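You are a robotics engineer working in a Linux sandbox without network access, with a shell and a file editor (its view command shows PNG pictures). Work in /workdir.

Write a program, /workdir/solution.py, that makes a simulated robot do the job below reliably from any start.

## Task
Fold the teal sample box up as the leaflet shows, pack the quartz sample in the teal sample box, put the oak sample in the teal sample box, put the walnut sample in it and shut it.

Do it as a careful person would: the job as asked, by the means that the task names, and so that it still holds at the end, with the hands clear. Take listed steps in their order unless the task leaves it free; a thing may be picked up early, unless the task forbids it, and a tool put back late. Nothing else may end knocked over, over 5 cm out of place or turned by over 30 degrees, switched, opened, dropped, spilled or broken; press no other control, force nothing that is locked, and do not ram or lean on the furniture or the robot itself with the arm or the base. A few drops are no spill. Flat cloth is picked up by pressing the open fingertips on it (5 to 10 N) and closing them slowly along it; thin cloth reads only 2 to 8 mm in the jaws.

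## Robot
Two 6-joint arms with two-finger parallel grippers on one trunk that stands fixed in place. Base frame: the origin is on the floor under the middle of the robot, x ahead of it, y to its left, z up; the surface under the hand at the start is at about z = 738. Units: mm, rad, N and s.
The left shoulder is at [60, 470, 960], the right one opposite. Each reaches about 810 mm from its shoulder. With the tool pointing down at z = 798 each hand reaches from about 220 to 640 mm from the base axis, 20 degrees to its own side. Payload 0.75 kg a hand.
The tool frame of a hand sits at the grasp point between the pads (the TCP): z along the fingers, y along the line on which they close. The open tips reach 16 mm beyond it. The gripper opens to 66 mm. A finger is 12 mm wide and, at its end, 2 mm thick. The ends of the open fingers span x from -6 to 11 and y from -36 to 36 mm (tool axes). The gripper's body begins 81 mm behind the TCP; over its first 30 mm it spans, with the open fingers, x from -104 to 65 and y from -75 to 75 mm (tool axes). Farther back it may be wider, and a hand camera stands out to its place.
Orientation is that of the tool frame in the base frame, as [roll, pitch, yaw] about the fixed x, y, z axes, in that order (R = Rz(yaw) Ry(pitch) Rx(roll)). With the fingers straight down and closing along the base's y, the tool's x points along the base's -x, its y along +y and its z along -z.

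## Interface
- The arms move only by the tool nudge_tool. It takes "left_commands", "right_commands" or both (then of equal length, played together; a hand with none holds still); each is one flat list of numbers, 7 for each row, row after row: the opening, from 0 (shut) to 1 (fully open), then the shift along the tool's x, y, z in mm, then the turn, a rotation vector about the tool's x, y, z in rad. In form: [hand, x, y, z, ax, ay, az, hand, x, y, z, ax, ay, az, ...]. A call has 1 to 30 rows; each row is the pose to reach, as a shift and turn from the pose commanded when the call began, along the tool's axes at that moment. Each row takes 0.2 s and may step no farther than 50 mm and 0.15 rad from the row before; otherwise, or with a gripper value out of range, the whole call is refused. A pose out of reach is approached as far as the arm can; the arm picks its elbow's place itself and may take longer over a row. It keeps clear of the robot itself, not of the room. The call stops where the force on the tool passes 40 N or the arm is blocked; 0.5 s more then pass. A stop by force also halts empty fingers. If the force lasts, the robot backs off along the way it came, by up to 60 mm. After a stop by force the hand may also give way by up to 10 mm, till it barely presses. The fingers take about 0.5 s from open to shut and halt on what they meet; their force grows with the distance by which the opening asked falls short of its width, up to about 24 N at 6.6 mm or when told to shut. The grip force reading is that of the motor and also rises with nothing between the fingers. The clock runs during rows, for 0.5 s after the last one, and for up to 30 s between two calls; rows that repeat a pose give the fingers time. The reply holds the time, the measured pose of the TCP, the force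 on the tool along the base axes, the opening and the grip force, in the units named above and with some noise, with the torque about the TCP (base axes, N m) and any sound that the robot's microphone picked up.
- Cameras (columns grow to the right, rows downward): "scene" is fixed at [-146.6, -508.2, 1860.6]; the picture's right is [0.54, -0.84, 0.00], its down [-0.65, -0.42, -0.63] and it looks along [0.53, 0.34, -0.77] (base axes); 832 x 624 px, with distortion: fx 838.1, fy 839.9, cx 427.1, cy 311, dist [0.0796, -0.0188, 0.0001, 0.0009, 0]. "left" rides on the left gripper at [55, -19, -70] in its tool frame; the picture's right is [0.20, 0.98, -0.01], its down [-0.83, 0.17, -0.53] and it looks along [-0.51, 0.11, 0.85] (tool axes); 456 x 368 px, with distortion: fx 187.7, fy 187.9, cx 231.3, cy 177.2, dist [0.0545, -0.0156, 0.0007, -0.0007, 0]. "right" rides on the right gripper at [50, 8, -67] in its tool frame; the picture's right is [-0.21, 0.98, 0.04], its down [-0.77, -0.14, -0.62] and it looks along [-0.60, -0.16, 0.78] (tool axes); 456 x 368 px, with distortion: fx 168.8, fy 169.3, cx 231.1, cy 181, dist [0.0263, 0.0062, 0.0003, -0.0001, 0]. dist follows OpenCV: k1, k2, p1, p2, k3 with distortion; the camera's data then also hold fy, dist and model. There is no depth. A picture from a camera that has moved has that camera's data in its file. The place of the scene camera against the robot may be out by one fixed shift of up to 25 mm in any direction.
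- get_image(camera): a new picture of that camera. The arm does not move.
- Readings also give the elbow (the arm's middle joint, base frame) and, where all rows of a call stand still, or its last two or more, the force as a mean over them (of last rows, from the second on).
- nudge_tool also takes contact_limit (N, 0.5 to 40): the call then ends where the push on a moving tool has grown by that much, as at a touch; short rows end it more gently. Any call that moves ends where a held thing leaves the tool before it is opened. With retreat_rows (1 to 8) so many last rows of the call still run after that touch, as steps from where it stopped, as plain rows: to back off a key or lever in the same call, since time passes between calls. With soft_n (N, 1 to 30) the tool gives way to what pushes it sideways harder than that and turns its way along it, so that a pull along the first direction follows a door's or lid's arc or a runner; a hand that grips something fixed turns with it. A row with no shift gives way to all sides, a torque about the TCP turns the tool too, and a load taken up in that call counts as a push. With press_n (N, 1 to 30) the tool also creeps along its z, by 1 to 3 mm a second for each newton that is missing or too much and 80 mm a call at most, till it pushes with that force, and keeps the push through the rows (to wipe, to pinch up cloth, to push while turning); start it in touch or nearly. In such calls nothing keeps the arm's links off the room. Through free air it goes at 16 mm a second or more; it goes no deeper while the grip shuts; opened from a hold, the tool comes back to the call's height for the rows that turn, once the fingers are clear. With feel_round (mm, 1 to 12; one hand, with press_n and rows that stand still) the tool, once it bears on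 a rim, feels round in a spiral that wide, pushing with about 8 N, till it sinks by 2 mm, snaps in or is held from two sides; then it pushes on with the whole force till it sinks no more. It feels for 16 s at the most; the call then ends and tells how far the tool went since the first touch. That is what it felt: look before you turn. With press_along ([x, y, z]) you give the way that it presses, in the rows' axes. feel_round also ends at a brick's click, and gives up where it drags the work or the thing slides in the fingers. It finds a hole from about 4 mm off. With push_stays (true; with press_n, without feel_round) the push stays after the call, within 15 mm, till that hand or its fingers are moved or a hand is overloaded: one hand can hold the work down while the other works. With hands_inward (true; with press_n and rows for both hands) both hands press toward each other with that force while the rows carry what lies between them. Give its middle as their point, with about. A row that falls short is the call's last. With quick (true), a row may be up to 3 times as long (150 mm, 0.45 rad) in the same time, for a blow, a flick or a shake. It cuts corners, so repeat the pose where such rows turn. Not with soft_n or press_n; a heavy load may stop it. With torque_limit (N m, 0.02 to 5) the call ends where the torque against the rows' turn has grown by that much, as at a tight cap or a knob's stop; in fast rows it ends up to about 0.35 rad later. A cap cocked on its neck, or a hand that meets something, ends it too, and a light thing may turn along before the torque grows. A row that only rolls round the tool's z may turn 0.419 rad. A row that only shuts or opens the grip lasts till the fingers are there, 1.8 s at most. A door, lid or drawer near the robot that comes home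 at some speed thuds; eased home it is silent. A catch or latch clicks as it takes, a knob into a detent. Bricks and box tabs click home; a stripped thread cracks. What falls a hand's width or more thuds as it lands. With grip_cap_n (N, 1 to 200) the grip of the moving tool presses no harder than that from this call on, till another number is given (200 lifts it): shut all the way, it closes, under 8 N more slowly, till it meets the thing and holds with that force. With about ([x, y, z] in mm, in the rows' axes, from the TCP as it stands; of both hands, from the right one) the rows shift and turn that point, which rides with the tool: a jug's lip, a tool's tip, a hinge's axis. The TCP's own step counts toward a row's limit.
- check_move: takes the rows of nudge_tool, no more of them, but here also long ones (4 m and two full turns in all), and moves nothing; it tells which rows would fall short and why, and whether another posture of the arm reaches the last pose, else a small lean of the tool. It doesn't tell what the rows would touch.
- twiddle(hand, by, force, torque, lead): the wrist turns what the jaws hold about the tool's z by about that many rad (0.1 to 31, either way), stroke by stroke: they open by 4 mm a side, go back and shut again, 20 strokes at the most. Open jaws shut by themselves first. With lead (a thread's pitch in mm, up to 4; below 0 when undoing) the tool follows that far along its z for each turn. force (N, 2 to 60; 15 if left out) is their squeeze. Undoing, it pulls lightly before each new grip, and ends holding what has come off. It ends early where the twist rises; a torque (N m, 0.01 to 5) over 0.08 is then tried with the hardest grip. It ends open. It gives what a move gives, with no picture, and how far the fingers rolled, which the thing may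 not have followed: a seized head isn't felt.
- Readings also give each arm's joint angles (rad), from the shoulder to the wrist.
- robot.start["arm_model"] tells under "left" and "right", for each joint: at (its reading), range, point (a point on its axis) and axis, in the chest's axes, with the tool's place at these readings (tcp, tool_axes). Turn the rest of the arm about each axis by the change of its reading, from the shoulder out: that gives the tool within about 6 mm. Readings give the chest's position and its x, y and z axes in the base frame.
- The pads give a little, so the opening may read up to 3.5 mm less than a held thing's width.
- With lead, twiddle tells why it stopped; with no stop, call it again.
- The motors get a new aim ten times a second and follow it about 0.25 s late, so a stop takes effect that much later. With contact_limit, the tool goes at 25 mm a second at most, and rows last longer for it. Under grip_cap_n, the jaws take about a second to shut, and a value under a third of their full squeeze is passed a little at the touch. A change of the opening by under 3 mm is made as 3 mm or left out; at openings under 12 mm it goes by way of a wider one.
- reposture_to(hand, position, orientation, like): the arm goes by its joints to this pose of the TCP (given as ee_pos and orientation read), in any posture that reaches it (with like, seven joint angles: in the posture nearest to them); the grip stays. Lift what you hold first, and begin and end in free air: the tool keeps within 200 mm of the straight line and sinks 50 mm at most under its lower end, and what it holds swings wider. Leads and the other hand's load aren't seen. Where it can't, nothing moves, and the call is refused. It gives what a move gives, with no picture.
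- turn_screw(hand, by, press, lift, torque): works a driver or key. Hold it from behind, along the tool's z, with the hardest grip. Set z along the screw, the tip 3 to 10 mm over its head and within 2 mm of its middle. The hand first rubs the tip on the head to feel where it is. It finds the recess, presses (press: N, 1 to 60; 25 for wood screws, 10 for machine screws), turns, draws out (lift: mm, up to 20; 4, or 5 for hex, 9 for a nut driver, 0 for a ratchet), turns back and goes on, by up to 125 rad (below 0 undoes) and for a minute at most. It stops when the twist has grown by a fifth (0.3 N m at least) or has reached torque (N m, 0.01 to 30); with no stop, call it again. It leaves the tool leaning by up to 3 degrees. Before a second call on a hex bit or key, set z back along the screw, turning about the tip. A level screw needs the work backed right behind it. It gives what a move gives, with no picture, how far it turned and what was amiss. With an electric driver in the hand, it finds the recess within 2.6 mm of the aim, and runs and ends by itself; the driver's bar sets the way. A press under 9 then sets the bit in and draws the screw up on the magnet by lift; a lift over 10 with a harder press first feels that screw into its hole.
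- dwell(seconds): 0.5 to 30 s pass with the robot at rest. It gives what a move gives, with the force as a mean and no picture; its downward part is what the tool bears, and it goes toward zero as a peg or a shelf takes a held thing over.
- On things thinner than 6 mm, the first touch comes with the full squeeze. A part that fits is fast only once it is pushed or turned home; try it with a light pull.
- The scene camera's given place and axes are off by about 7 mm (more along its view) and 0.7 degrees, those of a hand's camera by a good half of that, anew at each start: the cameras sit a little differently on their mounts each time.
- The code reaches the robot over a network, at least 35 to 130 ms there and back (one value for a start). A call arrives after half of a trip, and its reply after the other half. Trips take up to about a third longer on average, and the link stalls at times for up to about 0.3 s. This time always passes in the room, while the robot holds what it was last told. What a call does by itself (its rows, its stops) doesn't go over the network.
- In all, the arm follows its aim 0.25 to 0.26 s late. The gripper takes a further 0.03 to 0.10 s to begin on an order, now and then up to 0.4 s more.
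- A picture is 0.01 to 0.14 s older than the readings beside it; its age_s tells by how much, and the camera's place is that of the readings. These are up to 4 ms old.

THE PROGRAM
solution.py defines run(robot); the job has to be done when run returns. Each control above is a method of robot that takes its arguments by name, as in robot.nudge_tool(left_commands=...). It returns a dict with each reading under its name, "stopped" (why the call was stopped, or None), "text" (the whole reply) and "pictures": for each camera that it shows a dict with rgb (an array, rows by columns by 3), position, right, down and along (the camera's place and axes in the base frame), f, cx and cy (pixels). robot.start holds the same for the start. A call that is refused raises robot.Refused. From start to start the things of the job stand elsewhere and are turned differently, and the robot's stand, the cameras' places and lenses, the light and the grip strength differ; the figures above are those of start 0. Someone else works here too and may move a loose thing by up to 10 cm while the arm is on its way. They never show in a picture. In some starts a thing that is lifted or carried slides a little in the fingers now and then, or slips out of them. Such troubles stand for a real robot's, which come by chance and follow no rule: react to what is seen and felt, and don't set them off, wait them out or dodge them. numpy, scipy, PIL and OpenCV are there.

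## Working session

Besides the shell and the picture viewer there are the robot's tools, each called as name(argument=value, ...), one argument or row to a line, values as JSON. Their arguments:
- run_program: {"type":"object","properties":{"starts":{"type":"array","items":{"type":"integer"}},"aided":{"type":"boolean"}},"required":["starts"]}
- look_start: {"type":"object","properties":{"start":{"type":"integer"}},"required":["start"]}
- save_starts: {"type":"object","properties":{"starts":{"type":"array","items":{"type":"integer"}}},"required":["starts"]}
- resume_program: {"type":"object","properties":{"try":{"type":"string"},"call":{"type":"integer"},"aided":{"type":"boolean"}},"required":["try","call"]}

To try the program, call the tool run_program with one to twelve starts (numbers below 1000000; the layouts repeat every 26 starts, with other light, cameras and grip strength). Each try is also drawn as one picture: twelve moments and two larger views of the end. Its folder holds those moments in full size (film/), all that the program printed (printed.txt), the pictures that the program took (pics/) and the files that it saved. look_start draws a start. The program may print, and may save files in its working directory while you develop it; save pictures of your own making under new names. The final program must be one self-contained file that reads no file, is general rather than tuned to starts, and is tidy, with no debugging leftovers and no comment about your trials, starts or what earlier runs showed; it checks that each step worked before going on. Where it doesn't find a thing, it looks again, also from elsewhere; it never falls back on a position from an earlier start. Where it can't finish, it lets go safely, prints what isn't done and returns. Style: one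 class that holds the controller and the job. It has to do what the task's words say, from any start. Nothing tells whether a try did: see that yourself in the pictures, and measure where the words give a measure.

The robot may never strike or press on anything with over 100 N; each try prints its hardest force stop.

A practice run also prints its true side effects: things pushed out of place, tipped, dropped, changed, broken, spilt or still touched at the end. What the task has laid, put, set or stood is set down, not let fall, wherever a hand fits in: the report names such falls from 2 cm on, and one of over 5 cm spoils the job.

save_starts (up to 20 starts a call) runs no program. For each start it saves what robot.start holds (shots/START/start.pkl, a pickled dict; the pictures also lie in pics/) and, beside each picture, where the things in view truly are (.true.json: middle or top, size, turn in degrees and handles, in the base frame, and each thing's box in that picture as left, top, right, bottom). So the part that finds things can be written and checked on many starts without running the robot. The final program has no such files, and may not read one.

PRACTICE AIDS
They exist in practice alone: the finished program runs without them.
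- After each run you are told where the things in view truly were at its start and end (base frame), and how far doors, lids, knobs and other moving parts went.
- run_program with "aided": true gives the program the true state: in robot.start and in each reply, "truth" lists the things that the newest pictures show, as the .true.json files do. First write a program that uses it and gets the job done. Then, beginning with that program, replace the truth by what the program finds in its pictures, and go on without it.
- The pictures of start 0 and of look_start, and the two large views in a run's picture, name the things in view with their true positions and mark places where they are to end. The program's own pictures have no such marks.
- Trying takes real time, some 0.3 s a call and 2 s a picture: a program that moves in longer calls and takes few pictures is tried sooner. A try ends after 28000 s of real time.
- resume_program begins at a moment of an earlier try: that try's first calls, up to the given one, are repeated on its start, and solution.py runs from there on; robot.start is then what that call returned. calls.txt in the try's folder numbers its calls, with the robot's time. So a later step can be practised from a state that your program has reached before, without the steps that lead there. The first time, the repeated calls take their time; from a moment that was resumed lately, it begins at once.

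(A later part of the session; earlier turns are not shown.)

```bash
cd /workdir; sed -n 830,1240p box.py
```

```text
        votes[(votes < 0) & (grow(lit & (votes < 0), 3) == 0)] = 0
        K, distortion = lens(view)
        scaled, size = K * [[scale], [scale], [1]], tuple(int(n * scale) for n in votes.shape[::-1])
        maps = cv2.initUndistortRectifyMap(K, distortion, None, scaled, size, cv2.CV_32F)
        votes = cv2.remap(blur(votes, .4 / scale) if scale < 1 else votes, *maps, cv2.INTER_LINEAR)
        to_camera, hidden = inv(self.eye(view)), np.zeros(votes.shape, np.uint8)
        for T in filter(self.in_tray, self.samples.values()):
            block = apply(to_camera @ T, np.vstack([1.1 * SAMPLE_CORNERS, 1.1 * SAMPLE_CORNERS - 20 * UP]))
            cv2.fillConvexPoly(hidden, cv2.convexHull(self.subpixels(scaled, block)), 1, shift=4)
        return np.where(hidden, votes.clip(0), votes), scaled, to_camera

    def draw(self, poses, K, shape):
        """Where teal shows, for panel poses in a camera's frame. Cut edges are not teal."""
        mesh, R, p, owner = self.mesh, poses[:, :3, :3], poses[:, :3, 3], self.mesh['owner']
        image = np.zeros(shape, np.uint8)
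        for pixels in self.subpixels(K, mesh['hull'] @ R.transpose(0, 2, 1) + p[:, None]):
            cv2.fillConvexPoly(image, cv2.convexHull(pixels), 1, shift=4)
        quads = mesh['quad'] @ R[owner].transpose(0, 2, 1) + p[owner, None]
        centres = quads.mean(1)
        shown = (centres * np.einsum('kij,kj->ki', R[owner], mesh['out'])).sum(1) < -.25 * norm(centres, axis=1)
        eye, rays = -(p[:, None] @ R), centres[shown] @ R
        u = -eye[..., 2] / (rays[..., 2] + 1e-9)
        hits = (eye + u[..., None] * rays)[..., :2]
        hidden = ((hits @ mesh['normal'].transpose(0, 2, 1) <= mesh['limit'][:, None]).all(2) & (u > 0) & (u < 1)
                  & (np.arange(len(poses))[:, None] != owner[shown]))
        return cv2.fillPoly(image, list(self.subpixels(K, quads[shown][~hidden.any(0)])), 0, shift=4)

    def match(self, evidence, box, fold):
        poses, total = box @ panel_poses(fold), 0
        for votes, K, to_camera in evidence:
            drawn = self.draw(to_camera @ poses, K, votes.shape)
            total += cv2.mean(votes, drawn)[0] * cv2.countNonZero(drawn)
        return total

    def unexplained(self, evidence):
        """The share of the box's image in which the model and the pictures disagree."""
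        poses, wrong, right = self.box @ panel_poses(self.fold), 1, 1
        for votes, K, to_camera in evidence:
            drawn = self.draw(to_camera @ poses, K, votes.shape)
            wrong += morph(grow(drawn, 15) * (votes * (2. * drawn - 1) < -.5), cv2.MORPH_ERODE, 3).sum()
            right += (drawn * (votes > .5)).sum()
        return wrong / right

    def scan(self, evidence, *hinges):
        """Set these hinges to the angles that match best."""
        spans = [np.arange(-48 if name in EARS else 0, 121 if len(hinges) == 1 else 97, 6.) for name in hinges]
        folds = ({**self.fold, **dict(zip(hinges, angles))} for angles in itertools.product(*spans))
        self.fold = max(folds, key=lambda fold: self.match(evidence, self.box, fold))

    def refine(self, evidence, hinges, steps):
        """Climb to the best match by the box's place and turn and by these hinges."""
        ways, pivot = list(np.eye(3 + len(hinges))), 60 * LEFT
        if hinges in (FRONT, BACK):
            ways.append(ways[3] - 1.3 * ways[4])
        best = self.match(evidence, self.box, self.fold)
        for step, way in itertools.product(steps, ways):
            for change in (step * way, -step * way):
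                before = best
                for _ in range(8):
                    R = rot_z(change[2] / 170)
                    box = self.box @ pose(R, pivot - R @ pivot + change[:3] * LEVEL)
                    fold = {**self.fold, **{name: max(self.fold[name] + a, -60 if name in EARS else 0)
                                            for name, a in zip(hinges, change[3:])}}
                    score = self.match(evidence, box, fold)
                    if score <= best:
                        break
                    best, self.box, self.fold = score, box, fold
                if best > before:
                    break

    def measure(self, views, hinges):
        """Fit the box's pose and these hinges to the views; tells the share that stays unexplained."""
        self.see_samples([view for view in views if view['camera'] != 'left'])
        coarse, fine = (list(filter(None, (self.evidence(view, scale) for view in views))) for scale in (.5, 1.5))
        hinges += tuple(name for name in EARS if PANELS[name][0] in hinges)
        groups = [hinges] if hinges in (FRONT, BACK) else [[name] for name in hinges]
        for evidence, steps in ((coarse, (16, 8, 8, 4, 4, 2)), (fine, (3, 2, 1, 1, .5))):
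            for group in groups:
                self.scan(evidence if len(group) == 1 else coarse, *group)
            self.refine(evidence, hinges, steps)
        return self.unexplained(coarse)

    def inspect(self, *hinges):
        """Look at the box from four stands, and measure where it is and how these hinges stand."""
        self.jaw = dict.fromkeys(HANDS, OPEN)
        high = 130 * (self.fold['flap'] > 30)
        back = 90 * (self.fold['near back ear'] > 60 and 'near back ear' not in hinges)
        for tolerance in (.03, .06, .15):
            self.swing(left=within_reach('left', self.at([-20, 175 + back, 170 + high], tilted(-90, 35, 165))),
                       right=within_reach('right', self.at([-20, -115, 170], tilted(90, 35, 15))))
            views = self.look(*HANDS)
            self.swing(left=within_reach('left', self.at([-150, 230, 200 + high], tilted(0, 10, 90))),
                       right=within_reach('right', self.at([-150, -170, 200], tilted(0, 10, 90))))
            self.resync()
            if self.measure(views + self.look(*CAMERAS), hinges) < tolerance:
                return
        raise RuntimeError('the box does not look as it should')

    # ------------------------------------------------------------------ the samples and the table

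    def spot_samples(self, view, height, area=((170, 800), (-850, 200))):
        """The labelled blocks whose tops show at this height, each as (doubt, name, pose of its top)."""
        step, origin, eye = 1.5, np.array(area)[:, 0], self.eye(view)[:3, 3]
        image = np.log(np.float32(self.from_above(view, view['rgb'], area, step, height)) + 6)
        white = morph(image[..., 2] + .3 * image[..., 0], cv2.MORPH_CLOSE, 5)
        strips = cv2.morphologyEx(white, cv2.MORPH_TOPHAT, cv2.getStructuringElement(cv2.MORPH_ELLIPSE, (17, 17)))
        strips = blur(morph(strips, cv2.MORPH_ERODE, 4), 6)
        word = [[[k * u, v, 0] for u in np.linspace(*span, 7) for v in (-1.5, 1.5)]
                for span in ((11.5, 15.5), (0, 9)) for k in (1, -1)]
        rings = np.array([LABEL + border(18, 5), LABEL + border(23, 9.5), border(38.3, 22.3), border(41.7, 25.7),
                          border(31, 4) + 11 * LEFT, LABEL + word])
        u, v, _ = rings[[1, 2, 4]].reshape(-1, 3).T
        smooth = np.c_[u ** 0, u, v, u * u]
        shading = smooth @ np.linalg.pinv(smooth)

        def placed(x):
            return pose(rot_z(x[2] / 40), [*x[:2], height])

        def colours(x):
            pixels = np.float32((apply(placed(x), rings)[..., :2] - origin) / step).reshape(len(rings), -1, 2)
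            return cv2.remap(image, pixels[..., 1], pixels[..., 0], cv2.INTER_LINEAR).reshape(rings.shape)

        def worth(x):
            label, around, inner, outer, top, _ = colours(x).mean(2)
            return (np.sqrt(np.maximum(label - around, 0)[:, 2]).sum() + .7 * np.sqrt(norm(inner - outer, axis=1)).sum()
                    - abs(inner - top.mean(0)).mean(1).sum())

        peaks = np.argwhere((strips == grow(strips, 21)) & (strips > .05))
        for peak in sorted(peaks, key=lambda p: -white[tuple(p)] - 2 * strips[tuple(p)])[:25]:
            x = max((np.r_[origin + step * peak + (rot_z(a) @ (along * AHEAD - LABEL))[:2], 40 * a]
                     for a in np.arange(0, 6.28, .175) for along in (-5, 0, 5)), key=worth)
            for size in (3, 3, 2, 2, 1, 1, 1, .5, .5):
                x = max([x, *(x + size * np.eye(3)), *(x - size * np.eye(3))], key=worth)
            T, (label, around, inner, outer, top, letters) = placed(x), colours(x)
            tint = np.exp(np.median([around, top], (0, 1, 2)) - np.percentile(label, 80, axis=(0, 1)))
            looks = np.array([tint.mean(), tint[0] - tint[2], letters[:2].mean() - letters[2:].mean()])
            unlike, name = min((norm((looks - LOOKS[name]) / [.15, .05, .13]), name) for name in LOOKS)
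            contrast = (label - around).mean(1)[:, 2].min()
            face = np.reshape([around, inner, top], (-1, 3))
            uneven = np.percentile(abs(face - shading @ face), 85)
            edge = np.sort(norm((inner - outer).mean(1), axis=1))[1]
            clear = contrast > .3 and uneven < .18 and outer.max(2).min() > 1.9
            expected = name in self.samples and strides(T, self.samples[name], 30 if self.carrying else 12, .25) < 1
            if edge > .07 and unlike < 2.6 and (clear or expected and contrast > .1 and uneven < .4):
                far = norm(eye - T[:3, 3]) / view['f']
                yield far + (view['camera'] != 'right') + 8 * uneven + .3 * unlike, name, T

    def in_tray(self, T):
        return self.fold['front wall'] > 80 and abs((inv(self.box) @ T)[:2, 3]).max() < 85

    def see_samples(self, views):
        """Note where the views show samples; gives their names."""
        least = {}
        for view in views:
            for doubt, name, T in self.spot_samples(view, self.box[2, 3] + SAMPLE_TOP):
                if doubt < least.get(name, np.inf):
                    sight = (self.eye(view) - T)[:3, 3]
                    least[name], self.samples[name] = doubt, shifted(3 * self.in_tray(T) * sight / sight[2]) @ T
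        return set(least)

    def find_sample(self, name):
        """Look for a sample from above: where it last was, and then all over the table and the box."""
        self.jaw['right'] = OPEN
        last = np.clip(self.samples[name][:2, 3] if name in self.samples else [400, -330], [290, -650], [620, -30])
        over_box = np.clip(self.box[:2, 3] - [0, 40], [300, -400], [470, -40])
        for x, y, closing in ((*last, 90), (320, -280, 70), (470, -330, 110), (*over_box, 120), (330, -560, 30),
                              (500, -520, 90), (*last, 170), (400, -400, 200)):
            above = self.reaching('right', np.array([x, y, self.box[2, 3]]), closing) @ shifted(-230 * UP)
            self.swing(right=within_reach('right', above))
            views = self.look('right', 'scene')
            seen = self.see_samples(views)
            self.map_table(views)
            if name in seen:
                return
        raise RuntimeError(f'the {name} sample is not to be seen')

    def map_table(self, views):
        """Mark the cells that look like the table between the box and the samples."""
        known = hull_cells(np.vstack([apply(self.box, [-200 * LEFT, 300 * LEFT]),
                                      *(apply(T, SAMPLE_CORNERS) for T in self.samples.values())]))
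        for view in views:
            image = self.from_above(view, blur(view['rgb'], 1), AREA, CELL, self.box[2, 3] - 1.5)
            image = cv2.medianBlur(image, 3).clip(0)
            light = image.sum(2) + 1
            hue, bare = image / light[..., None], known & (tealness(image) < .03) & (light > 20)
            if bare.sum() < 200:
                continue
            bare &= light > .7 * np.percentile(light[bare], 80)
            ratio = light / np.median(light[bare])
            alike = ((norm(hue - np.median(hue[bare], 0), axis=2) < .022) & (abs(np.log(ratio)) < .4)
                     & (morph(ratio, cv2.MORPH_GRADIENT, 3) < .2))
            parts = cv2.connectedComponents(morph(np.uint8(alike), cv2.MORPH_OPEN, 3), connectivity=4)[1]
            self.table |= grow(np.isin(parts, parts[bare]) & (parts > 0), 3) > 0
        self.table = morph(np.uint8(self.table | known | self.swept([self.box], .85)), cv2.MORPH_CLOSE, 9) > 0

    def swept(self, boxes, size=1):
        """The cells that the box passes over between these poses."""
        return np.any([hull_cells(np.vstack([apply(box, size * apply(T, hull)) for box in boxes]))
                       for T, hull in zip(panel_poses(self.fold), self.mesh['hull'])], 0)

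    def zone(self, target):
        """The cells that the box needs on its way to a pose, and those that the folding needs."""
        x, y = GRID[..., 0] - TRAY_PLACE[0], GRID[..., 1] - TRAY_PLACE[1]
        way = self.swept([blend(self.box, target, u) for u in np.linspace(0, 1, 5)])
        return way | (abs(x - 10) < 110) & (y > -208) | (abs(x) < 20) & (y > -242)

    def can_follow(self, *poses):
        """Whether the right hand can pass through these poses without leaving their orientation."""
        other = self.balls('left', self.want['left'])
        try:
            q = self.best_posture('right', poses[0], other)
        except RuntimeError:
            return False
        for (A, B), u in itertools.product(zip(poses, poses[1:]), (.25, .5, .75, 1)):
            q, miss, twist = self.solve('right', blend(A, B, u), q, other, 1)
            if miss > 1 or twist > .07:
                return False
        return True

    @staticmethod
    def grasps(T, upright):
        """Hand poses that close across a sample's width, the straightest first."""
        found = []
        tilts, skews = ((0,), (0,)) if upright else ((0, 10, -10, 20, -20, 30, -30, 39, -39, 47, -47), (0, 18, -18))
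        for tilt, skew, flip in itertools.product(tilts, skews, (0, 180)):
            R = T[:3, :3] @ tilted(flip + skew, tilt, flip + skew + 90)
            point = T[:3, 3] - (15 - 4 * abs(R[2, 0])) * UP + 5 * R[:, 2] * LEVEL
            found.append((abs(tilt) + 2 * abs(skew) + 4 * R[0, 0], pose(R, point)))
        return [grasp for _, grasp in sorted(found, key=lambda option: option[0])]

    def holds_sample(self):
        return 41 < self.width('right') < 52

    def slid(self, name, grip):
        """How far a held sample has slid from the pose 'grip' that it had in the fingers."""
        T = self.samples[name] = self.tip('right') @ grip
        area = [(middle - 90, middle + 90) for middle in T[:2, 3]]
        found = [(seen - T)[:3, 3] for _, kind, seen in self.spot_samples(self.look('right')[0], T[2, 3], area)
                 if kind == name]
        return T[:3, 0] * (T[:3, 0] @ min(found, key=norm, default=0 * UP))

    def check_on(self, name, grasp):
        """Look at a sample from behind a pose that grasps it, or else from elsewhere."""
        self.move('right', grasp @ shifted([12, 0, -100]), speed=120)
        if name not in self.see_samples(self.look('right')):
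            self.find_sample(name)

    def carry(self, name, routes, upright=False):
        """Pick a sample up and set it down by one of the routes for its grasp; False if no grasp suits."""
        self.jaw['right'] = OPEN
        for _ in range(4):
            T = self.samples[name]
            plan = next(([grasp, *route] for grasp in self.grasps(T, upright) if self.can_follow(lift(grasp, 90), grasp)
                         for route in routes(grasp)
                         if self.can_follow(lift(grasp, 90), grasp, *route, lift(route[-1], 90))), None)
            if plan is None:
                return False
            self.swing(right=lift(plan[0], 90))
            self.check_on(name, plan[0])
            if abs(apply(inv(T) @ self.samples[name], SAMPLE_CORNERS) - SAMPLE_CORNERS).max() < 10:
                break
        else:
            raise RuntimeError(f'the {name} sample does not stay where it was seen')
        grasp, *route, end = self.samples[name] @ inv(T) @ plan[0], *plan[1:]
        self.swing(right=lift(plan[0], 90))
        self.move('right', lift(grasp, 30), grasp, hold=1)
        if self.lag('right')[2] < -7:
            raise RuntimeError('a finger came down on something')
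        self.grip('right', 0, 2)
        if not self.holds_sample():
            raise RuntimeError(f'no hold on the {name} sample')
        self.carrying, grip = True, inv(self.tip('right')) @ self.samples[name]
        try:
            self.move('right', route[0])
            self.move('right', *route[1:], speed=90)
            end, self.samples[name] = shifted(-self.slid(name, grip)) @ end, end @ grip
            self.move('right', lift(end, (route[-1] - end)[2, 3]), lift(end, -2), speed=30, hold=1)
        except RuntimeError:
            self.grip('right', 0, 2)
            if self.holds_sample():
                here = self.goal('right')
                self.move('right', lift(here, (grasp - here)[2, 3] + 75), lift(grasp, 75), grasp)
            raise
        self.carrying = False
        self.grip('right', 57, 2)
        self.move('right', lift(end, 25), lift(end, 70), speed=90)
        self.jaw['right'] = OPEN
        self.check_on(name, end)
        return True

    def rake(self, name):
        """Pull a sample that lies beyond the jaws' reach toward the shoulder."""
        top = self.samples[name][:3, 3]
        away = (top - SHOULDER['right']) * LEVEL
        azimuth, behind = np.degrees(np.arctan2(away[1], away[0])), min(38, 738 - norm(away))

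        def at(r, z):
            return pose(tilted(azimuth, 46, azimuth + 90), top + (behind + r) * unit(away) + z * UP)

        self.jaw['right'] = 34.
        self.swing(right=at(0, 60))
        self.move('right', at(0, -9))
        self.move('right', at(-110, -9))
        self.move('right', at(-105, -5), at(-105, 80))
        self.find_sample(name)

    def park(self, name, zone):
        """Set a sample down on a free spot of the table, outside the zone and within easy reach."""
        here, far = self.samples[name][:2, 3], norm(GRID - SHOULDER['right'][:2], axis=2)
        room = np.min([depth(~zone) - 55, depth(self.table) - 42, 535 - far, far - 260, GRID[..., 0] - 285,
                       *(norm(GRID - T[:2, 3], axis=2) - 100 for other, T in self.samples.items() if other != name)], 0)
        worth = np.minimum(room, 25) - .04 * norm(GRID - here, axis=2)
        spot = np.unravel_index(worth.argmax(), worth.shape)
        if room[spot] < -8:
            raise RuntimeError('there is no room on the table')

        def routes(grasp):
            for a in (0, .8, -.8):
                end = pose(rot_z(a), [*GRID[spot], 0]) @ shifted([*-here, 0]) @ grasp
                height = 64 if self.in_tray(grasp) else 30
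                yield [lift(grasp, height), lift(end, height), end]

        if not self.carry(name, routes):
            self.rake(name)

    def make_room(self, target):
        """Move the samples out of the way that the box takes to a pose."""
        clear = depth(~self.zone(target))
        for _ in range(12):
            near = [name for name, T in self.samples.items() if clear[tuple(cell(T[:3, 3]))] < 46 and not self.in_tray(T)]
            if not near:
                return
            name = min(near, key=lambda name: norm(self.samples[name][:3, 3] - SHOULDER['right']))
            if not self.attempt(self.park, name, self.zone(target)):
                self.find_sample(name)
        raise RuntimeError('a sample stays in the way')

    def packed(self, name):
        """Whether a sample lies in the tray and leaves room for the wings and the flap."""
        x, y, _ = apply(inv(self.box) @ self.samples[name], SAMPLE_CORNERS).T
        return abs(x).max() < 80 and -82 < y.min() and y.max() < 93

    def free_slot(self, name):
        """The place and turn in the tray, nearest to a sample's own, that the other samples leave free."""
        own = SLOTS[name]
        others = [inv(T) @ self.box for other, T in self.samples.items() if other != name and self.in_tray(T)]
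        needed = np.vstack([SAMPLE_CORNERS, *border(40, 24), *border(8, 34)])

        def cost(slot):
            points = apply(pose(rot_z(np.radians(slot[2])), [*slot[:2], 0]), needed)
            gap = min([(abs(apply(T, points)[:, :2]) - [40, 24]).max(1).min() for T in others] + [4])
            return norm(np.subtract(slot, own)) - 100 * gap

        return min([own, *itertools.product(np.linspace(-38, 38, 9), np.linspace(-38, 38, 9), (0, 90))], key=cost)

    def put_in(self, name):
        x, y, turn = self.free_slot(name)

        def routes(grasp):
            here, inside = inv(self.box) @ grasp, self.in_tray(grasp)
            floor, edge = here[2, 3] + 3 * (not inside), np.clip(here[:2, 3], -155, 155)
            over_wall = [] if inside else [(*edge, 30), (*edge, 64), (*np.clip(edge, -25, 25), 64)]
            for R in sorted((tilted(0, 0, turn + a) for a in (90, 270)), key=lambda R: -R[:, 0] @ here[:3, 0]):
                yield [lift(grasp, 30), *(self.at(p + floor * UP, R) for p in (*over_wall, (.7 * x, .7 * y, 30), (x, y, 0)))]

        if not self.carry(name, routes, upright=True):
            self.park(name, self.zone(self.box))

    def pack(self, name):
        for _ in range(8):
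            self.inspect()
            self.find_sample(name)
            if self.packed(name) or self.attempt(self.put_in, name) and self.packed(name):
                return
        raise RuntimeError(f'the {name} sample does not go into the box')

    # ------------------------------------------------------------------ sliding the box

    def drag(self, target):
        """Slide the box to a pose with the fingertips pressed on it."""
        def far(hand, point):
            return max(norm((apply(box, point) - SHOULDER[hand])[:2]) for box in (self.box, target))

        spots = {}
        for hand, y in (('left', 250), ('right', -125 if self.fold['front wall'] < 20 else -55)):
            spot = np.array([np.clip(330 - apply(self.box, y * LEFT)[0], -25, 70), y, 1.5])
            if far(hand, spot) < 690:
                spots[hand] = spot
        if len(spots) < 2:
            spot = np.array([0, 65, 1.5])
            spots = {min(HANDS, key=lambda hand: far(hand, spot)): spot}

        def on(hand, u, z=0):
            return lift(self.reaching(hand, apply(blend(self.box, target, u), spots[hand]), 90 + 20 * SIDE[hand]), z)

        def go(stations, **options):
            self.path(**options, **{hand: [on(hand, *station) for station in stations] for hand in spots})

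        self.jaw = dict.fromkeys(HANDS, 0.)
        self.swing(**{hand: on(hand, 0, 70) if hand in spots else pose(tilted(0, 0, 90 + 20 * side), [300, -300 * side, 950])
                      for hand, side in SIDE.items()})
        go([(0, 12)], speed=120, later=True)
        go([(0, 0)], speed=30)
        self.force.update(dict.fromkeys(spots, -13 * UP))
        go([(0, 0)], hold=2)
        ends = {hand: (on(hand, 1) + self.tip(hand) - self.goal(hand))[:3, 3] for hand in spots}
        for k in range(7):
            short = {hand: (ends[hand] - self.tip(hand)[:3, 3]) * LEVEL for hand in spots}
            if k and max(map(norm, short.values())) < 4:
                break
            for hand in spots:
```

```bash
cd /workdir; sed -n 1240,1645p box.py; cat dev2.py
```

```text
            for hand in spots:
                self.force[hand] = self.force[hand] + 3 * short[hand] / (norm(short[hand]) + 6)
            go([(u, 0) for u in ((1, 1) if k else (.25, .5, .75, 1))], speed=70)
        self.force.update(dict.fromkeys(spots, 0 * UP))
        go([(1, 0)], hold=2)
        go([(1, 130)], speed=150)

    def stands_at(self, target, slack):
        off = inv(target) @ self.box
        return abs(off[0, 3]) < slack and abs(off[1, 3]) < 1.7 * slack and abs(off[1, 0]) < slack / 150

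    def place_blank(self):
        """Find the things, calibrate, and slide the flat blank to where both hands can work on it."""
        for _ in range(3):
            views = self.find_blank()
            self.calibrate(views, (40, 30, 25, 20, 15, 12, 10, 8, 6, 4, 3, 2, 2))
            if self.survey(views, ((90, 35, 40, 260), (90, 15, 90, 190), (130, 25, 170, 260))):
                break
        for name in SLOTS:
            if name not in self.samples:
                self.find_sample(name)
        for _ in range(7):
            target = shifted([*TRAY_PLACE, self.box[2, 3]])
            self.make_room(target)
            if not self.stands_at(target, 9):
                self.attempt(self.drag, target)
            views = self.find_blank()
            self.see_samples(views)
            if self.stands_at(target, 9) and self.survey(views, (
                    (130, 25, 170, 260), (20, 30, 140, 240), (90, 15, 90, 190),
                    (90, 35, 40, 260), (30, 10, -10, 240), (0, 0, 90, 300))):
                return
        raise RuntimeError('the flat box cannot be brought into place')

    def bring(self, x, y):
        target = shifted([x, y, self.box[2, 3]])
        for _ in range(6):
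            self.make_room(target)
            if self.stands_at(target, 12):
                return
            self.attempt(self.drag, target)
            self.inspect()
        raise RuntimeError('the box does not slide')

    # ------------------------------------------------------------------ folding

    def lift_edge(self, hand, crease, out, length, R, push):
        """Raise a flat panel by pushing a fingertip's corner against its cut edge; tells whether the corner held."""
        def at(a, r, z):
            return self.one_finger(crease + (length + r) * turned(out, UP, a) + z * UP, R, out)

        self.move(hand, at(0, 9, 14), speed=120, later=True)
        self.move(hand, at(0, 8, 1), at(0, 8, -3), speed=25, later=True)
        self.exert(hand, -7 * UP, 2)
        z = -4 - self.lag(hand)[2]
        self.force[hand] = 0 * UP
        if z < -6.5:  # the finger is beyond the table's edge
            self.inset = min(self.inset + 35, 140)
            self.move(hand, at(0, 12, -3), at(0, 12, 14))
            return False
        self.move(hand, at(0, 8, z), at(0, 8, z + 4), at(0, 5, z), at(0, -1, z), speed=25)
        for share in (.6, 1):
            self.push(hand, -share * push * out)
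            self.work(hand, at(0, -1, z), hold=2)
        r, z = -1 - self.lag(hand) @ out, z - self.lag(hand)[2]
        holding = -push * out + 3 * unit((self.goal(hand)[:3, 3] - SHOULDER[hand]) * LEVEL) @ self.box[:3, :3]
        self.push(hand, holding + 1.5 * UP)
        self.work(hand, at(0, r, z + 1), speed=max(z + 4, abs(r + 1), 1) / 2.2, gentle=True, rate=.13, later=True)
        self.push(hand, holding + 180 / length * UP)
        for a, speed in ((6, .2), (16, .3), (32, .4)):
            self.work(hand, at(a, r, z), speed=length * speed, rate=.1, later=a < 32)
        held = self.lag(hand) @ out < 10 + length / 15
        self.push(hand, 0 * UP)
        self.work(hand, *[at(32, r, z + 6 * (not held)) for r in (3, 12, 25)], rate=7)
        return held

    def fold_flat(self, name, most, effort):
        """Get a finger under a panel that lies on the table and fold it over to the angle 'most'."""
        hand, along, first, last, spot, push = FLAT_FOLDS[name]
        _, crease, out, outline = PANELS[name]
        if name == 'front wall':
            chord = on_front(self.fold[name], self.fold['wall top'], 50) - crease
        else:
            chord = ((outline @ out[:2]).max() - crease @ out) * turned(out, UP, self.fold[name])
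        other, edge = OTHER[hand], abs(np.cross(out, UP))
        crease, low = crease + along * edge, -edge * np.sign(edge @ first)
        length, angle = norm(chord), np.degrees(np.arctan2(chord[2], chord @ out))

        def way(a):
            return turned(out, UP, a)

        def fingers(a):
            return facing(unit(first) + min(a / 80, 1) * (unit(last) - unit(first)), low)

        def at(a, extra=0):
            """The finger's inner face against the panel's edge, with its tip a little past that."""
            R = fingers(a)
            shank = unit(unit(edge * (R[:, 2] @ edge) - R[:, 2]) + .07 * out)
            rim = crease + length * way(a) - 1.5 * way(a + 90)
            past = shank * min(12, (rim[2] + 1) / shank[2]) if shank @ way(a + 90) > 0 else 12 * way(a)
            return self.one_finger(rim + extra * out - past, R, out)

        self.finger_y[hand] = FINGER_CORNERS[0, 1] * np.sign(fingers(0)[:, 1] @ out)
        self.jaw, pin = {hand: OPEN, other: 0.}, self.pinning(other, *spot)
        self.swing(**{other: lift(pin, 80), hand: lift(at(angle, 8), 70)})
        self.pin(other, pin, 22)
        corner = facing(edge * np.clip(edge @ first / -first[2], -.55, .55) - .11 * out - UP, low - .15 * out)
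        under = chord[2] > (7 if effort == 1 else 13) or self.lift_edge(hand, crease, out, length, corner, effort * push)
        if under:
            angle = max(angle, 9)
            self.move(hand, lift(at(angle, 10), 12), speed=120)
            self.move(hand, at(angle, 10), at(angle, -2), speed=30)
            self.push(hand, -5 * out)
            self.work(hand, at(angle, -2), hold=1)
            stages = np.linspace(angle, most, int((most - angle) / 35) + 2)
            for a, b in zip(stages, stages[1:]):
                inward = 4 if b < 70 else 2.5 if b < 145 and 'wing' in name else 0
                self.push(hand, CREASE_MOMENT / length * way(b + 80) - inward * out)
                self.work(hand, *[at(x, -2 * (b < 70)) for x in np.linspace(a, b, 5)[1:]])
            if most > 140:
                self.bear(hand, way(most + 90), 16)
            self.push(hand, 0 * UP)
            self.work(hand, *map(at, np.linspace(most, .4 * most, 7)[1:]))
        self.rise(70, hand)
        self.finger_y[hand] = 0.
        self.unpin(other)
        return under

    def start_fold(self, name):
        """Start a fold by pinning the panel flat and tipping the rest of the box up by the opposite side."""
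        _, crease, out, _ = PANELS[name]
        pin = self.at(crease + 6 * out + [0, 50 if 'side' in name else 225, 4], facing([0, -.45, -1], -LEFT))

        def at(a):
            wall = turned(UP, out, a / 2)
            return self.at(91.5 * out + 183 * turned(-out, UP, a) + 28 * wall - 30 * LEFT, facing(.4 * LEFT - wall, LEFT))

        self.jaw = {'left': 0., 'right': 50.}
        self.swing(left=lift(pin, 90), right=lift(at(0), 70))
        self.pin('left', pin, 20)
        self.move('right', at(0), speed=100)
        self.grip('right', 0)
        for force, angles in ((3, (10, 20, 30, 40)), (0, (30, 20, 10, 0))):
            self.force['right'] = force * UP
            self.move('right', *map(at, angles))
        self.grip('right', 50)
        self.rise(70, 'right')
        self.unpin('left')

    def fold_ear(self, name, most):
        """Hold a standing side with one hand and sweep its ear inward with the other."""
        side, crease, out, _ = PANELS[name]
        _, wall, outward, _ = PANELS[side]
        hand = 'left' if out[1] > 0 else 'right'
        other = OTHER[hand]

        def at(a):
            point = wall + crease + 28 * UP + 40 * turned(out, -outward, a) - 12 * turned(out, -outward, a + 90)
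            T = self.reaching(hand, apply(self.box, point), 90)
            return lift(T, 4.5 * abs(T[2, 0]))

        hold = self.at(wall - 25 * out + 28 * UP, facing((.6 if 'far' in name else .3) * out - UP, SIDE[other] * LEFT))
        self.jaw, start = {hand: 0., other: 50.}, self.fold[name] - 20
        self.swing(**{other: lift(hold, 60), hand: lift(at(start), 60)})
        self.path(speed=100, **{other: hold, hand: at(start)})
        self.grip(other, 0)
        self.exert(other, -8 * UP, 2)
        self.move(hand, *map(at, np.linspace(start, most, 12)[1:]), hold=3)
        self.move(hand, *map(at, np.linspace(most, 70, 6)[1:]))
        self.exert(other, 0 * UP, 2)
        self.grip(other, 50)
        self.rise(70, *HANDS)

    def crease(self, name, most, aim, least):
        """Fold a panel over to 'most' and farther, until it springs back to about 'aim', or at last to 'least'."""
        x, y = LID_PLACE if PANELS[name][0] == 'lid' else TRAY_PLACE
        folds, started = 0, False
        for effort in (1, 1, .9, 1.1, .8, 1, .7, 1.15, .9, 1.1, 1, .8):
            if self.fold[name] > (aim - 4 if folds < 3 else least):
                return
            reach = 0 if name in ('near side', 'near wing') and self.fold[name] < 20 else \
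                66 if 'near' in name or name == 'front wall' else 105
            self.bring(x + max(0, self.inset - reach), y)
            started = name in ('far side', 'far wing', 'near wing') and self.fold[name] < 4 and not started
            if started:
                self.attempt(self.start_fold, name)
                self.inspect(name)
                continue
            folded = self.attempt(self.fold_ear, name, most) if name in EARS else \
                self.attempt(self.fold_flat, name, most, effort)
            self.inspect(*(FRONT if name in FRONT else [name]))
            if name in FRONT and self.fold['wall top'] > 8:
                # The pictures tell the sum of the two bends better than each, and the wall top has not been folded yet.
                self.fold.update({name: self.fold[name] + self.fold['wall top'] - 8, 'wall top': 8})
            if folded and self.fold[name] > .7 * aim:
                folds, most = folds + 1, min(most + 1.3 * (aim - self.fold[name]), 185)
        if self.fold[name] < least:
            raise RuntimeError(f'the {name} does not stay folded')

    def roll_front(self):
        """Stand the front wall up and roll the inner wall over the ears and down."""
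        def at(point, lean, width=40):
            return self.astride(point + 35 * AHEAD, lean, -width)

        def way(a):
            return turned(-LEFT, UP, a)

        roll, pin = self.fold['wall top'], self.pinning('left', 15, 50)
        top = np.array([0, -95.5, 51])
        rising = [on_front(a, roll, 21, 3) for a in np.linspace(self.fold['front wall'] - 18, 92, 5)]
        self.jaw = {'left': 0., 'right': 40.}
        self.swing(left=lift(pin, 80), right=at(rising[0] + [0, -50, 90], 35))
        self.pin('left', pin, 20)
        self.move('right', at(rising[0] - 50 * LEFT, 35), at(rising[0], 35), speed=120)
        self.push('right', 3 * LEFT)
        self.work('right', *[at(point, 35) for point in rising[1:]])
        for a, y, z in ((120, 5, -4), (145, 3.5, -7), (147, -1, -7), (155, -2, -9), (168, -2, -10), (180, -2, -10)):
            if a > 85 + 2 * roll:
                self.push('right', [0, y, z])
                self.work('right', at(top + 28 * way(a) - 2.5 * way(a + 90), 35 - (a - 90) / 7), speed=20, rate=2)
        for a, lean, r in ((15, 22, 21), (30, 18, 22), (45, 12, 26), (60, 4, 34), (69, -6, 44)):
            point = top + 6 * LEFT + r * way(180 + a) - 1.5 * way(270 + a)
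            width = (point[1] + 98) / np.cos(np.radians(lean)) + 2 + 7 * (lean < 0)
            self.push('right', 11 * way(260 + a) * UP - 2 * (1 - a / 45) * LEFT)
            self.work('right', at(point, lean, width), speed=30, jaw={'right': width})
        # Squeeze the two walls low down, and rock them, so that the tabs scrape along the floor to their slots.
        self.push('right', 0 * UP)
        self.work('right', at([0, -88, 9], -6, 0), jaw={'right': 0}, hold=3)
        for _ in range(4):
            for lean in (8, -8):
                self.work('right', at([0, -93 + lean / 3, 9], lean, 0), speed=30)
            if self.width('right') < 14:
                break
        self.work('right', self.at([35, -93, 10], facing([-.22, 0, -1], -AHEAD)))
        self.grip('right', 13, 3)
        self.unpin('left')
        self.press_tabs()

    def press_tabs(self):
        """With the right jaws round the double wall, press on its top until the tabs click home."""
        brow = self.at([-72, -92, 54], facing([.3, -.4, -.87], AHEAD))
        self.swing(left=shifted([0, 60, 60]) @ brow)
        self.move('left', lift(brow, 15), brow)
        for force in (10, 18, 23, 23):
            self.force['left'] = -force * UP
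            self.move('left', lift(brow, -2), hold=2)
            if force > 10 and self.clicks < 2:
                self.grip('right', 0, 3)
                self.grip('right', 13, 3)
        self.unpin('left')
        self.grip('right', 40, 3)
        self.rise(100, 'right')

    def lock_front(self):
        for _ in range(5):
            self.bring(TRAY_PLACE[0] + max(0, self.inset - 66), TRAY_PLACE[1])
            self.clicks = 0
            self.attempt(self.roll_front)
            self.inspect(*FRONT)
            if self.fold['front wall'] > 80 and (self.clicks or self.fold['wall top'] > 75):
                self.fold.update(dict.fromkeys((*FRONT, 'near front ear', 'far front ear'), 90.))
                return
        raise RuntimeError('the tabs of the inner wall do not lock')

    def lift_lid(self, most):
        """Bend the back wall up by the lid's near wing, so that the fingers fit under the lid."""
        def at(wall, lid):
            return self.at(on_lid(wall, lid, 75, -18) - 85 * AHEAD, facing([0, (wall + lid) / 170, -1], LEFT))

        pin, wall, lid = self.pinning('right', -30, 0), self.fold['back wall'], self.fold['lid']
        self.jaw = {'left': 40., 'right': 0.}
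        self.swing(right=lift(pin, 90), left=lift(at(wall, lid), 70))
        self.pin('right', pin, 18)
        self.move('left', at(wall, lid), speed=100)
        self.grip('left', 0)
        self.move('left', *[at(a, lid + 3) for a in np.linspace(wall, most, 7)[1:]])
        self.move('left', *[at(most - less, lid) for less in (14, 28, 42)])
        self.grip('left', 40)
        self.rise(80, 'left')
        self.unpin('right')

    def stand_lid(self, pin):
        """Pin the tray with the right hand and push the lid from behind until the back wall stands."""
        wall, lid = self.fold['back wall'], self.fold['lid']
        start = on_lid(wall, lid, 150, 25)
        lean = -min(70, 40 + .4 * start[2])
        self.jaw = dict.fromkeys(HANDS, 0.)
        self.swing(right=lift(pin, 70), left=self.astride([0, 380, 240], lean))
        self.pin('right', pin, 14)
        self.move('left', self.astride([0, 380, start[2]], lean), self.astride(start, lean), speed=120)
        for station in ((45, 20, 150), (60, 20, 130), (75, 22, 100), (90, 22, 70)):
            if station[0] + station[1] > min(wall + lid, 100):
                self.move('left', self.astride(on_lid(*station), -70))

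    def raise_back(self):
        self.stand_lid(self.at([0, -25, 3], facing([.1, .45, -1], -AHEAD)))
        way_out = (0, 200, 90), (0, 340, 120), (0, 340, 260), (0, 200, 280)
        self.move('left', *[self.astride(point, -70) for point in way_out], speed=100)
        self.unpin('right')

    def lid_height(self):
        return on_lid(self.fold['back wall'], self.fold['lid'], 150)[2]

    def fold_back(self):
        for most in (66, 74, 80, 80, 80):
            if self.lid_height() < 42:
                self.attempt(self.lift_lid, most)
                self.inspect(*BACK)
            if self.lid_height() >= 42:
                raised = self.attempt(self.raise_back)
                self.inspect(*BACK)
                if raised and self.lid_height() > 60:
                    return
        raise RuntimeError('the back wall does not come up')

    def tuck_lid(self):
        """Bring the lid over the tray, pinch its flap in behind the front wall and press it down."""
        self.stand_lid(self.astride([0, -82, 55], 60))
        back = self.box[:3, 1]
        self.force['left'] = -2 * back - 2 * UP
        self.move('left', *[self.astride(on_lid(90, a, r), lean)
                            for a, r, lean in ((35, 62, -60), (48, 55, -45), (60, 52, -25))], speed=40)
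        self.move('left', self.astride(on_lid(90, 61, 52), -20, 60), jaw={'left': 60})
        self.move('left', self.astride(on_lid(90, 62, 52), -37, 60), speed=40)
        self.force = {'left': -2 * UP, 'right': 0 * UP}
        self.work('right', self.goal('right'), hold=2)
        self.move('right', self.astride([0, -90, 60], 60), self.astride([0, -150, 75], 55))
        self.move('right', self.astride([0, -150, 190], 10), speed=120)

        def pinch(lid, flap, above=0, **options):
            """One finger on the lid and one on the flap, for these folds."""
            top, way = on_lid(90, lid, 158), 90 + lid + flap
            span = top - on_lid(90, lid, 183, 0) - 25 * turned(LEFT, UP, way) - 2 * turned(LEFT, UP, way - 90)
            T = self.astride(top + above * UP, np.degrees(np.arctan2(span[2], span[1])), -norm(span))
            self.work('right', T, jaw={'right': norm(span)}, **options)

        flap, squeeze = min(self.fold['flap'], 70), 0
        pinch(62, flap - 25, 35)
        pinch(72, flap - 25, speed=30)
        pinch(72, flap, speed=20)
        for lid, fold in ((72, flap + 10), (72, flap / 2 + 55), (72, 98), *[(72, 104)] * 3, (75, 104), (77, 104), (80, 102)):
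            squeeze = np.clip(squeeze + .12 * (fold - flap) + .13 * (self.lag('right') - self.lag('left'))[1], 0, 14)
            self.force, flap = {'left': -squeeze * back - 2 * UP, 'right': squeeze * (back - .15 * UP)}, fold
            pinch(lid, fold, speed=20, hold=1)
        self.force = {'left': -2 * UP, 'right': 0 * UP}
        self.work('right', self.astride(on_lid(90, 80, 158), 0, -55), jaw={'right': 55}, rate=3)
        self.unpin('left')
        self.move('right', self.astride(on_lid(90, 90, 158, 3.5), 0, -55), speed=15)
        self.bear('right', -UP, 15)
        self.unpin('right')

    # ------------------------------------------------------------------ the job

    def attempt(self, step, *arguments):
        """Run a step and let go if it fails; tells whether it ran through."""
        try:
            outcome = step(*arguments)
            return outcome is None or outcome
        except RuntimeError as trouble:
            print(f'{step.__name__.replace("_", " ")}: {trouble}')
            self.let_go()
            self.resync()
            return False

    def fold_box(self):
        self.crease('near side', 172, 90, 75)
        self.crease('far side', 185, 90, 75)
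        self.crease('far front ear', 170, 90, 80)
        self.crease('near front ear', 176, 90, 80)
        self.crease('front wall', 110, 42, 30)
        self.lock_front()
        self.crease('far back ear', 172, 91, 78)
        self.crease('near back ear', 178, 91, 78)
        self.crease('far wing', 162, 92, 82)
        self.crease('near wing', 162, 92, 82)
        self.crease('flap', 110, 56, 48)
        self.fold_back()

    def shut(self):
        self.inspect()
        for name in itertools.filterfalse(self.packed, SLOTS):
            self.pack(name)
            self.inspect()
        for _ in range(4):
            self.attempt(self.tuck_lid)
            self.inspect(*BACK)
            if self.fold['back wall'] > 80 and self.lid_height() < 62:
                return
        raise RuntimeError('the lid does not stay down')

    def run(self):
        steps = [('lay out the flat box', self.place_blank), ('fold the box up', self.fold_box),
                 *((f'pack the {name} sample', functools.partial(self.pack, name)) for name in SLOTS),
                 ('shut the box', self.shut)]
        for done, (_, step) in enumerate(steps):
            try:
                step()
            except RuntimeError as trouble:
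                self.let_go()
                print(f'Stopped: {trouble}. Not done: {", ".join(name for name, _ in steps[done:])}.')
                return
        print('The box is folded, packed and shut.')


def run(robot):
    BoxPacker(robot).run()
"""logging wrapper round box.BoxPacker"""
import pickle,os,sys,traceback,glob
import box
from box import *
np.set_printoptions(linewidth=200,suppress=True,precision=1)
SHORT={'near side':'Ls','far side':'Rs','near front ear':'Lfe','far front ear':'Rfe','near back ear':'Lbe','far back ear':'Rbe','front wall':'fw','wall top':'wt','inner wall':'iw','back wall':'bw','lid':'lid','near wing':'Lw','far wing':'Rw','flap':'flap','base':'base'}
LONG={v:k for k,v in SHORT.items()}
def angles(r): return {SHORT[t['name'][16:].replace('left','near').replace('right','far').replace('lid ','')]:t['now'] for t in r.get('truth',[]) if 'now' in t}
def true_box(things):
    th={t['name'][16:]:t for t in things if t['name'].startswith('teal')}
    M={'':(0,0),'left side':(-91.5,0),'right side':(91.5,0),'front wall':(0,-96.5),'back wall':(0,96.6)}; ks=[k for k in M if k in th]
    if len(ks)<2: return None
    A=np.array([[*M[k],0] for k in ks]); B=np.array([th[k].get('pivot',th[k]['centre']) for k in ks]); a=A-A.mean(0); b=B-B.mean(0)
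    y=np.arctan2((a[:,0]*b[:,1]-a[:,1]*b[:,0]).sum(),(a[:,:2]*b[:,:2]).sum())
    return pose(rot_z(y),B.mean(0)-rot_z(y)@A.mean(0))
def load(run):
    out=[]
    with open(glob.glob(f'/workdir/runs/{run}/log.pkl')[0],'rb') as f:
        while True:
            try: out.append(pickle.load(f))
            except (EOFError,pickle.UnpicklingError): return out
def adopt(s,state):
    s.__dict__.update(state)
    if 'fw' in s.fold: s.fold={LONG[k]:v for k,v in s.fold.items()}
    s.table=np.zeros(GRID.shape[:2],bool)|(s.table>0)
def felt(s,h):
    q=s.joints(h); bend=min((p+SAG*gravity(h,q)-q for p in postures(h,s.cmd[h])),key=norm); w=1/np.array([.25,3.9,2.3,.35,1.,.06])
    return np.linalg.lstsq(s.leverage(h,q).T*1e-3*w[:,None],STIFFNESS*bend*w,rcond=None)[0]
class X(BoxPacker):
    calls=0; tag=''; gauge=np.eye(4); pending=None
    def __init__(s,robot):
        super().__init__(robot); s.f=open('log.pkl','wb'); s.m=open('marks.pkl','wb'); s.txt=open('log.txt','w'); s.seen={}; s.things={}; s.old={}; s.where={}
        pickle.dump(dict(kind='start',r=robot.start),s.f)
        box.print=lambda *a:s.say(f'<{s.calls} !',re.sub(r' \(the readings.*|; the comm.*','',str(a[0]))[:150]+'>')
    def say(s,*a): print(*a,file=s.txt,flush=True,end=' ')
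    def state(s,*also): return {k:v for k,v in s.__dict__.items() if k in also or k not in('robot','f','m','txt','last','outline','mesh','table','pending','things','seen','where')}
    def flush(s):
        if s.pending: pickle.dump(dict(s.pending,state=s.state()),s.f); s.f.flush(); s.pending=None
    def send(s):
        try: super().send()
        finally: s.flush()
    def call(s,control,**a):
        s.flush()
        try: r=super().call(control,**a)
        finally: s.calls+=1
        pic=control=='get_image'; s.pending=dict(kind='pic' if pic else 'move',r=r,last=s.last if pic else r,n=s.calls,cam=a.get('camera'))
        if control!='nudge_tool': s.flush()
        else: s.things={}
        s.seen.update(angles(r)); s.things.update({t['name']:t for t in r.get('truth',[])})
        for n in SLOTS:
            t=s.things.get(n+' sample')
            if t:
                c=np.array(t['centre'])
                if n in s.where and not s.carrying and norm(c-s.where[n])>12: s.say(f'({s.calls} {n} moved {norm(c-s.where[n]):.0f})')
                s.where[n]=c
        for l in r['text'].split('\n'):
            if 'heard' in l or 'leant' in l: s.say(f'({s.calls} {l[:60]})')
        if r['stopped'] and 'left the tool' in r['stopped']: s.say(f'({s.calls} left tool)')
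        return r
    def attempt(s,step,*a):
        s.tag={'start_fold':'pre','fold_flat':'','fold_ear':''}.get(step.__name__,step.__name__)+(SHORT.get(a[0],a[0][0]) if a and isinstance(a[0],str) else '')
        if step.__name__ in('park','put_in'): s.say(s.tag)
        ok=super().attempt(step,*a)
        if not ok: s.tag+='?'
        return ok
    def calibrate(s,*a):
        f=super().calibrate(*a); B=true_box(s.things.values())
        if B is not None: s.gauge=s.box@inv(B)
        s.say(f'cal{f:.2f}'); return f
    def slid(s,name,grip):
        d=super().slid(name,grip); t=s.things.get(name+' sample'); T=s.tip('right')@grip
        s.say('slid%s'%('%.0f'%(d@T[:3,0]) if d.any() else '-')+('/%.0f'%((apply(s.gauge,t['centre'])-T[:3,3])@T[:3,0])+(' tilt%.0f'%t['tilt'] if (t.get('tilt') or 0)>3 else '') if t else '')); return d
    def rake(s,n): s.say('rake'); super().rake(n)
    def lift_edge(s,*a):
        i=s.inset; r=super().lift_edge(*a); s.say('edge' if s.inset>i else 'poke%s%.0f'%('+' if r else '-',s.seen.get(s.tag,0))); return r
    def measure(s,views,hinges):
        pickle.dump(dict(kind='measure',n=s.calls,hinges=hinges,state=s.state(),last=s.last),s.f)
        u=super().measure(views,hinges); B=true_box(s.things.values()); D=inv(s.gauge@B)@s.box if B is not None else np.eye(4); out=[]
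        for n in PANELS:
            k=SHORT[n]; t=s.seen.get(k); v=s.fold[n]
            if k=='wt' and t is not None: t=(t+s.seen.get('iw',t))/2
            if k in('iw','base'): continue
            if n in hinges: out.append((k if k not in s.tag else '')+f'{v:.0f}'+(f'/{t:.0f}' if t is not None and abs(t-v)>2.5 else ''))
            elif t is not None and abs(t-v)>6 and abs(t-s.old.get(k,0))>2 and t>0: out.append(f'{k}{v:.0f}/{t:.0f}')
            if t is not None: s.old[k]=t
        out+=[f'{k}{v:+.0f}' for k,v in zip('XYA',(D[0,3],D[1,3],150*D[1,0])) if abs(v)>3]+[f'u{1000*u:.0f}']*int(u>.004)
        s.say(s.tag+':'+','.join(out)); s.tag=''; s.mark(); return u
    def mark(s):
        pickle.dump(dict(kind='mark',last={k:v for k,v in s.last.items() if k not in('pictures','truth')},state=s.state('table'),n=s.calls),s.m); s.m.flush(); s.say(f'[{s.calls}]')
    def place_blank(s): super().place_blank(); s.mark()
    def restore(s,run):
        E=[]
        for d in glob.glob(f'/workdir/runs/{run}*'):
            with open(d+('/marks.pkl' if os.path.exists(d+'/marks.pkl') else '/log.pkl'),'rb') as f:
                with contextlib.suppress(EOFError):
                    while True: E+=[e for e in [pickle.load(f)] if e['kind']=='mark']
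        e=min(E,key=lambda e:sum(abs(np.array(e['last'][k])-s.last[k]).sum() for k in ('left_ee_pos','right_ee_pos'))+.3*abs(e['last']['t']-s.last['t']))
        adopt(s,e['state']); s.say('restored',e['n'])
def guarded(job):
    def run(robot):
        if 'left' not in robot.start.get('pictures',{}) or 'right' not in robot.start['pictures']:
            robot.start['pictures']=pickle.load(open('/workdir/shots/0/start.pkl','rb'))['pictures']
        s=X(robot)
        try: job(s)
        except Exception as e: s.say('EXC',repr(e)[:300],[(f.name,f.lineno) for f in traceback.extract_tb(e.__traceback__)][1:])
        s.flush(); s.say('END',s.calls)
    return run
```

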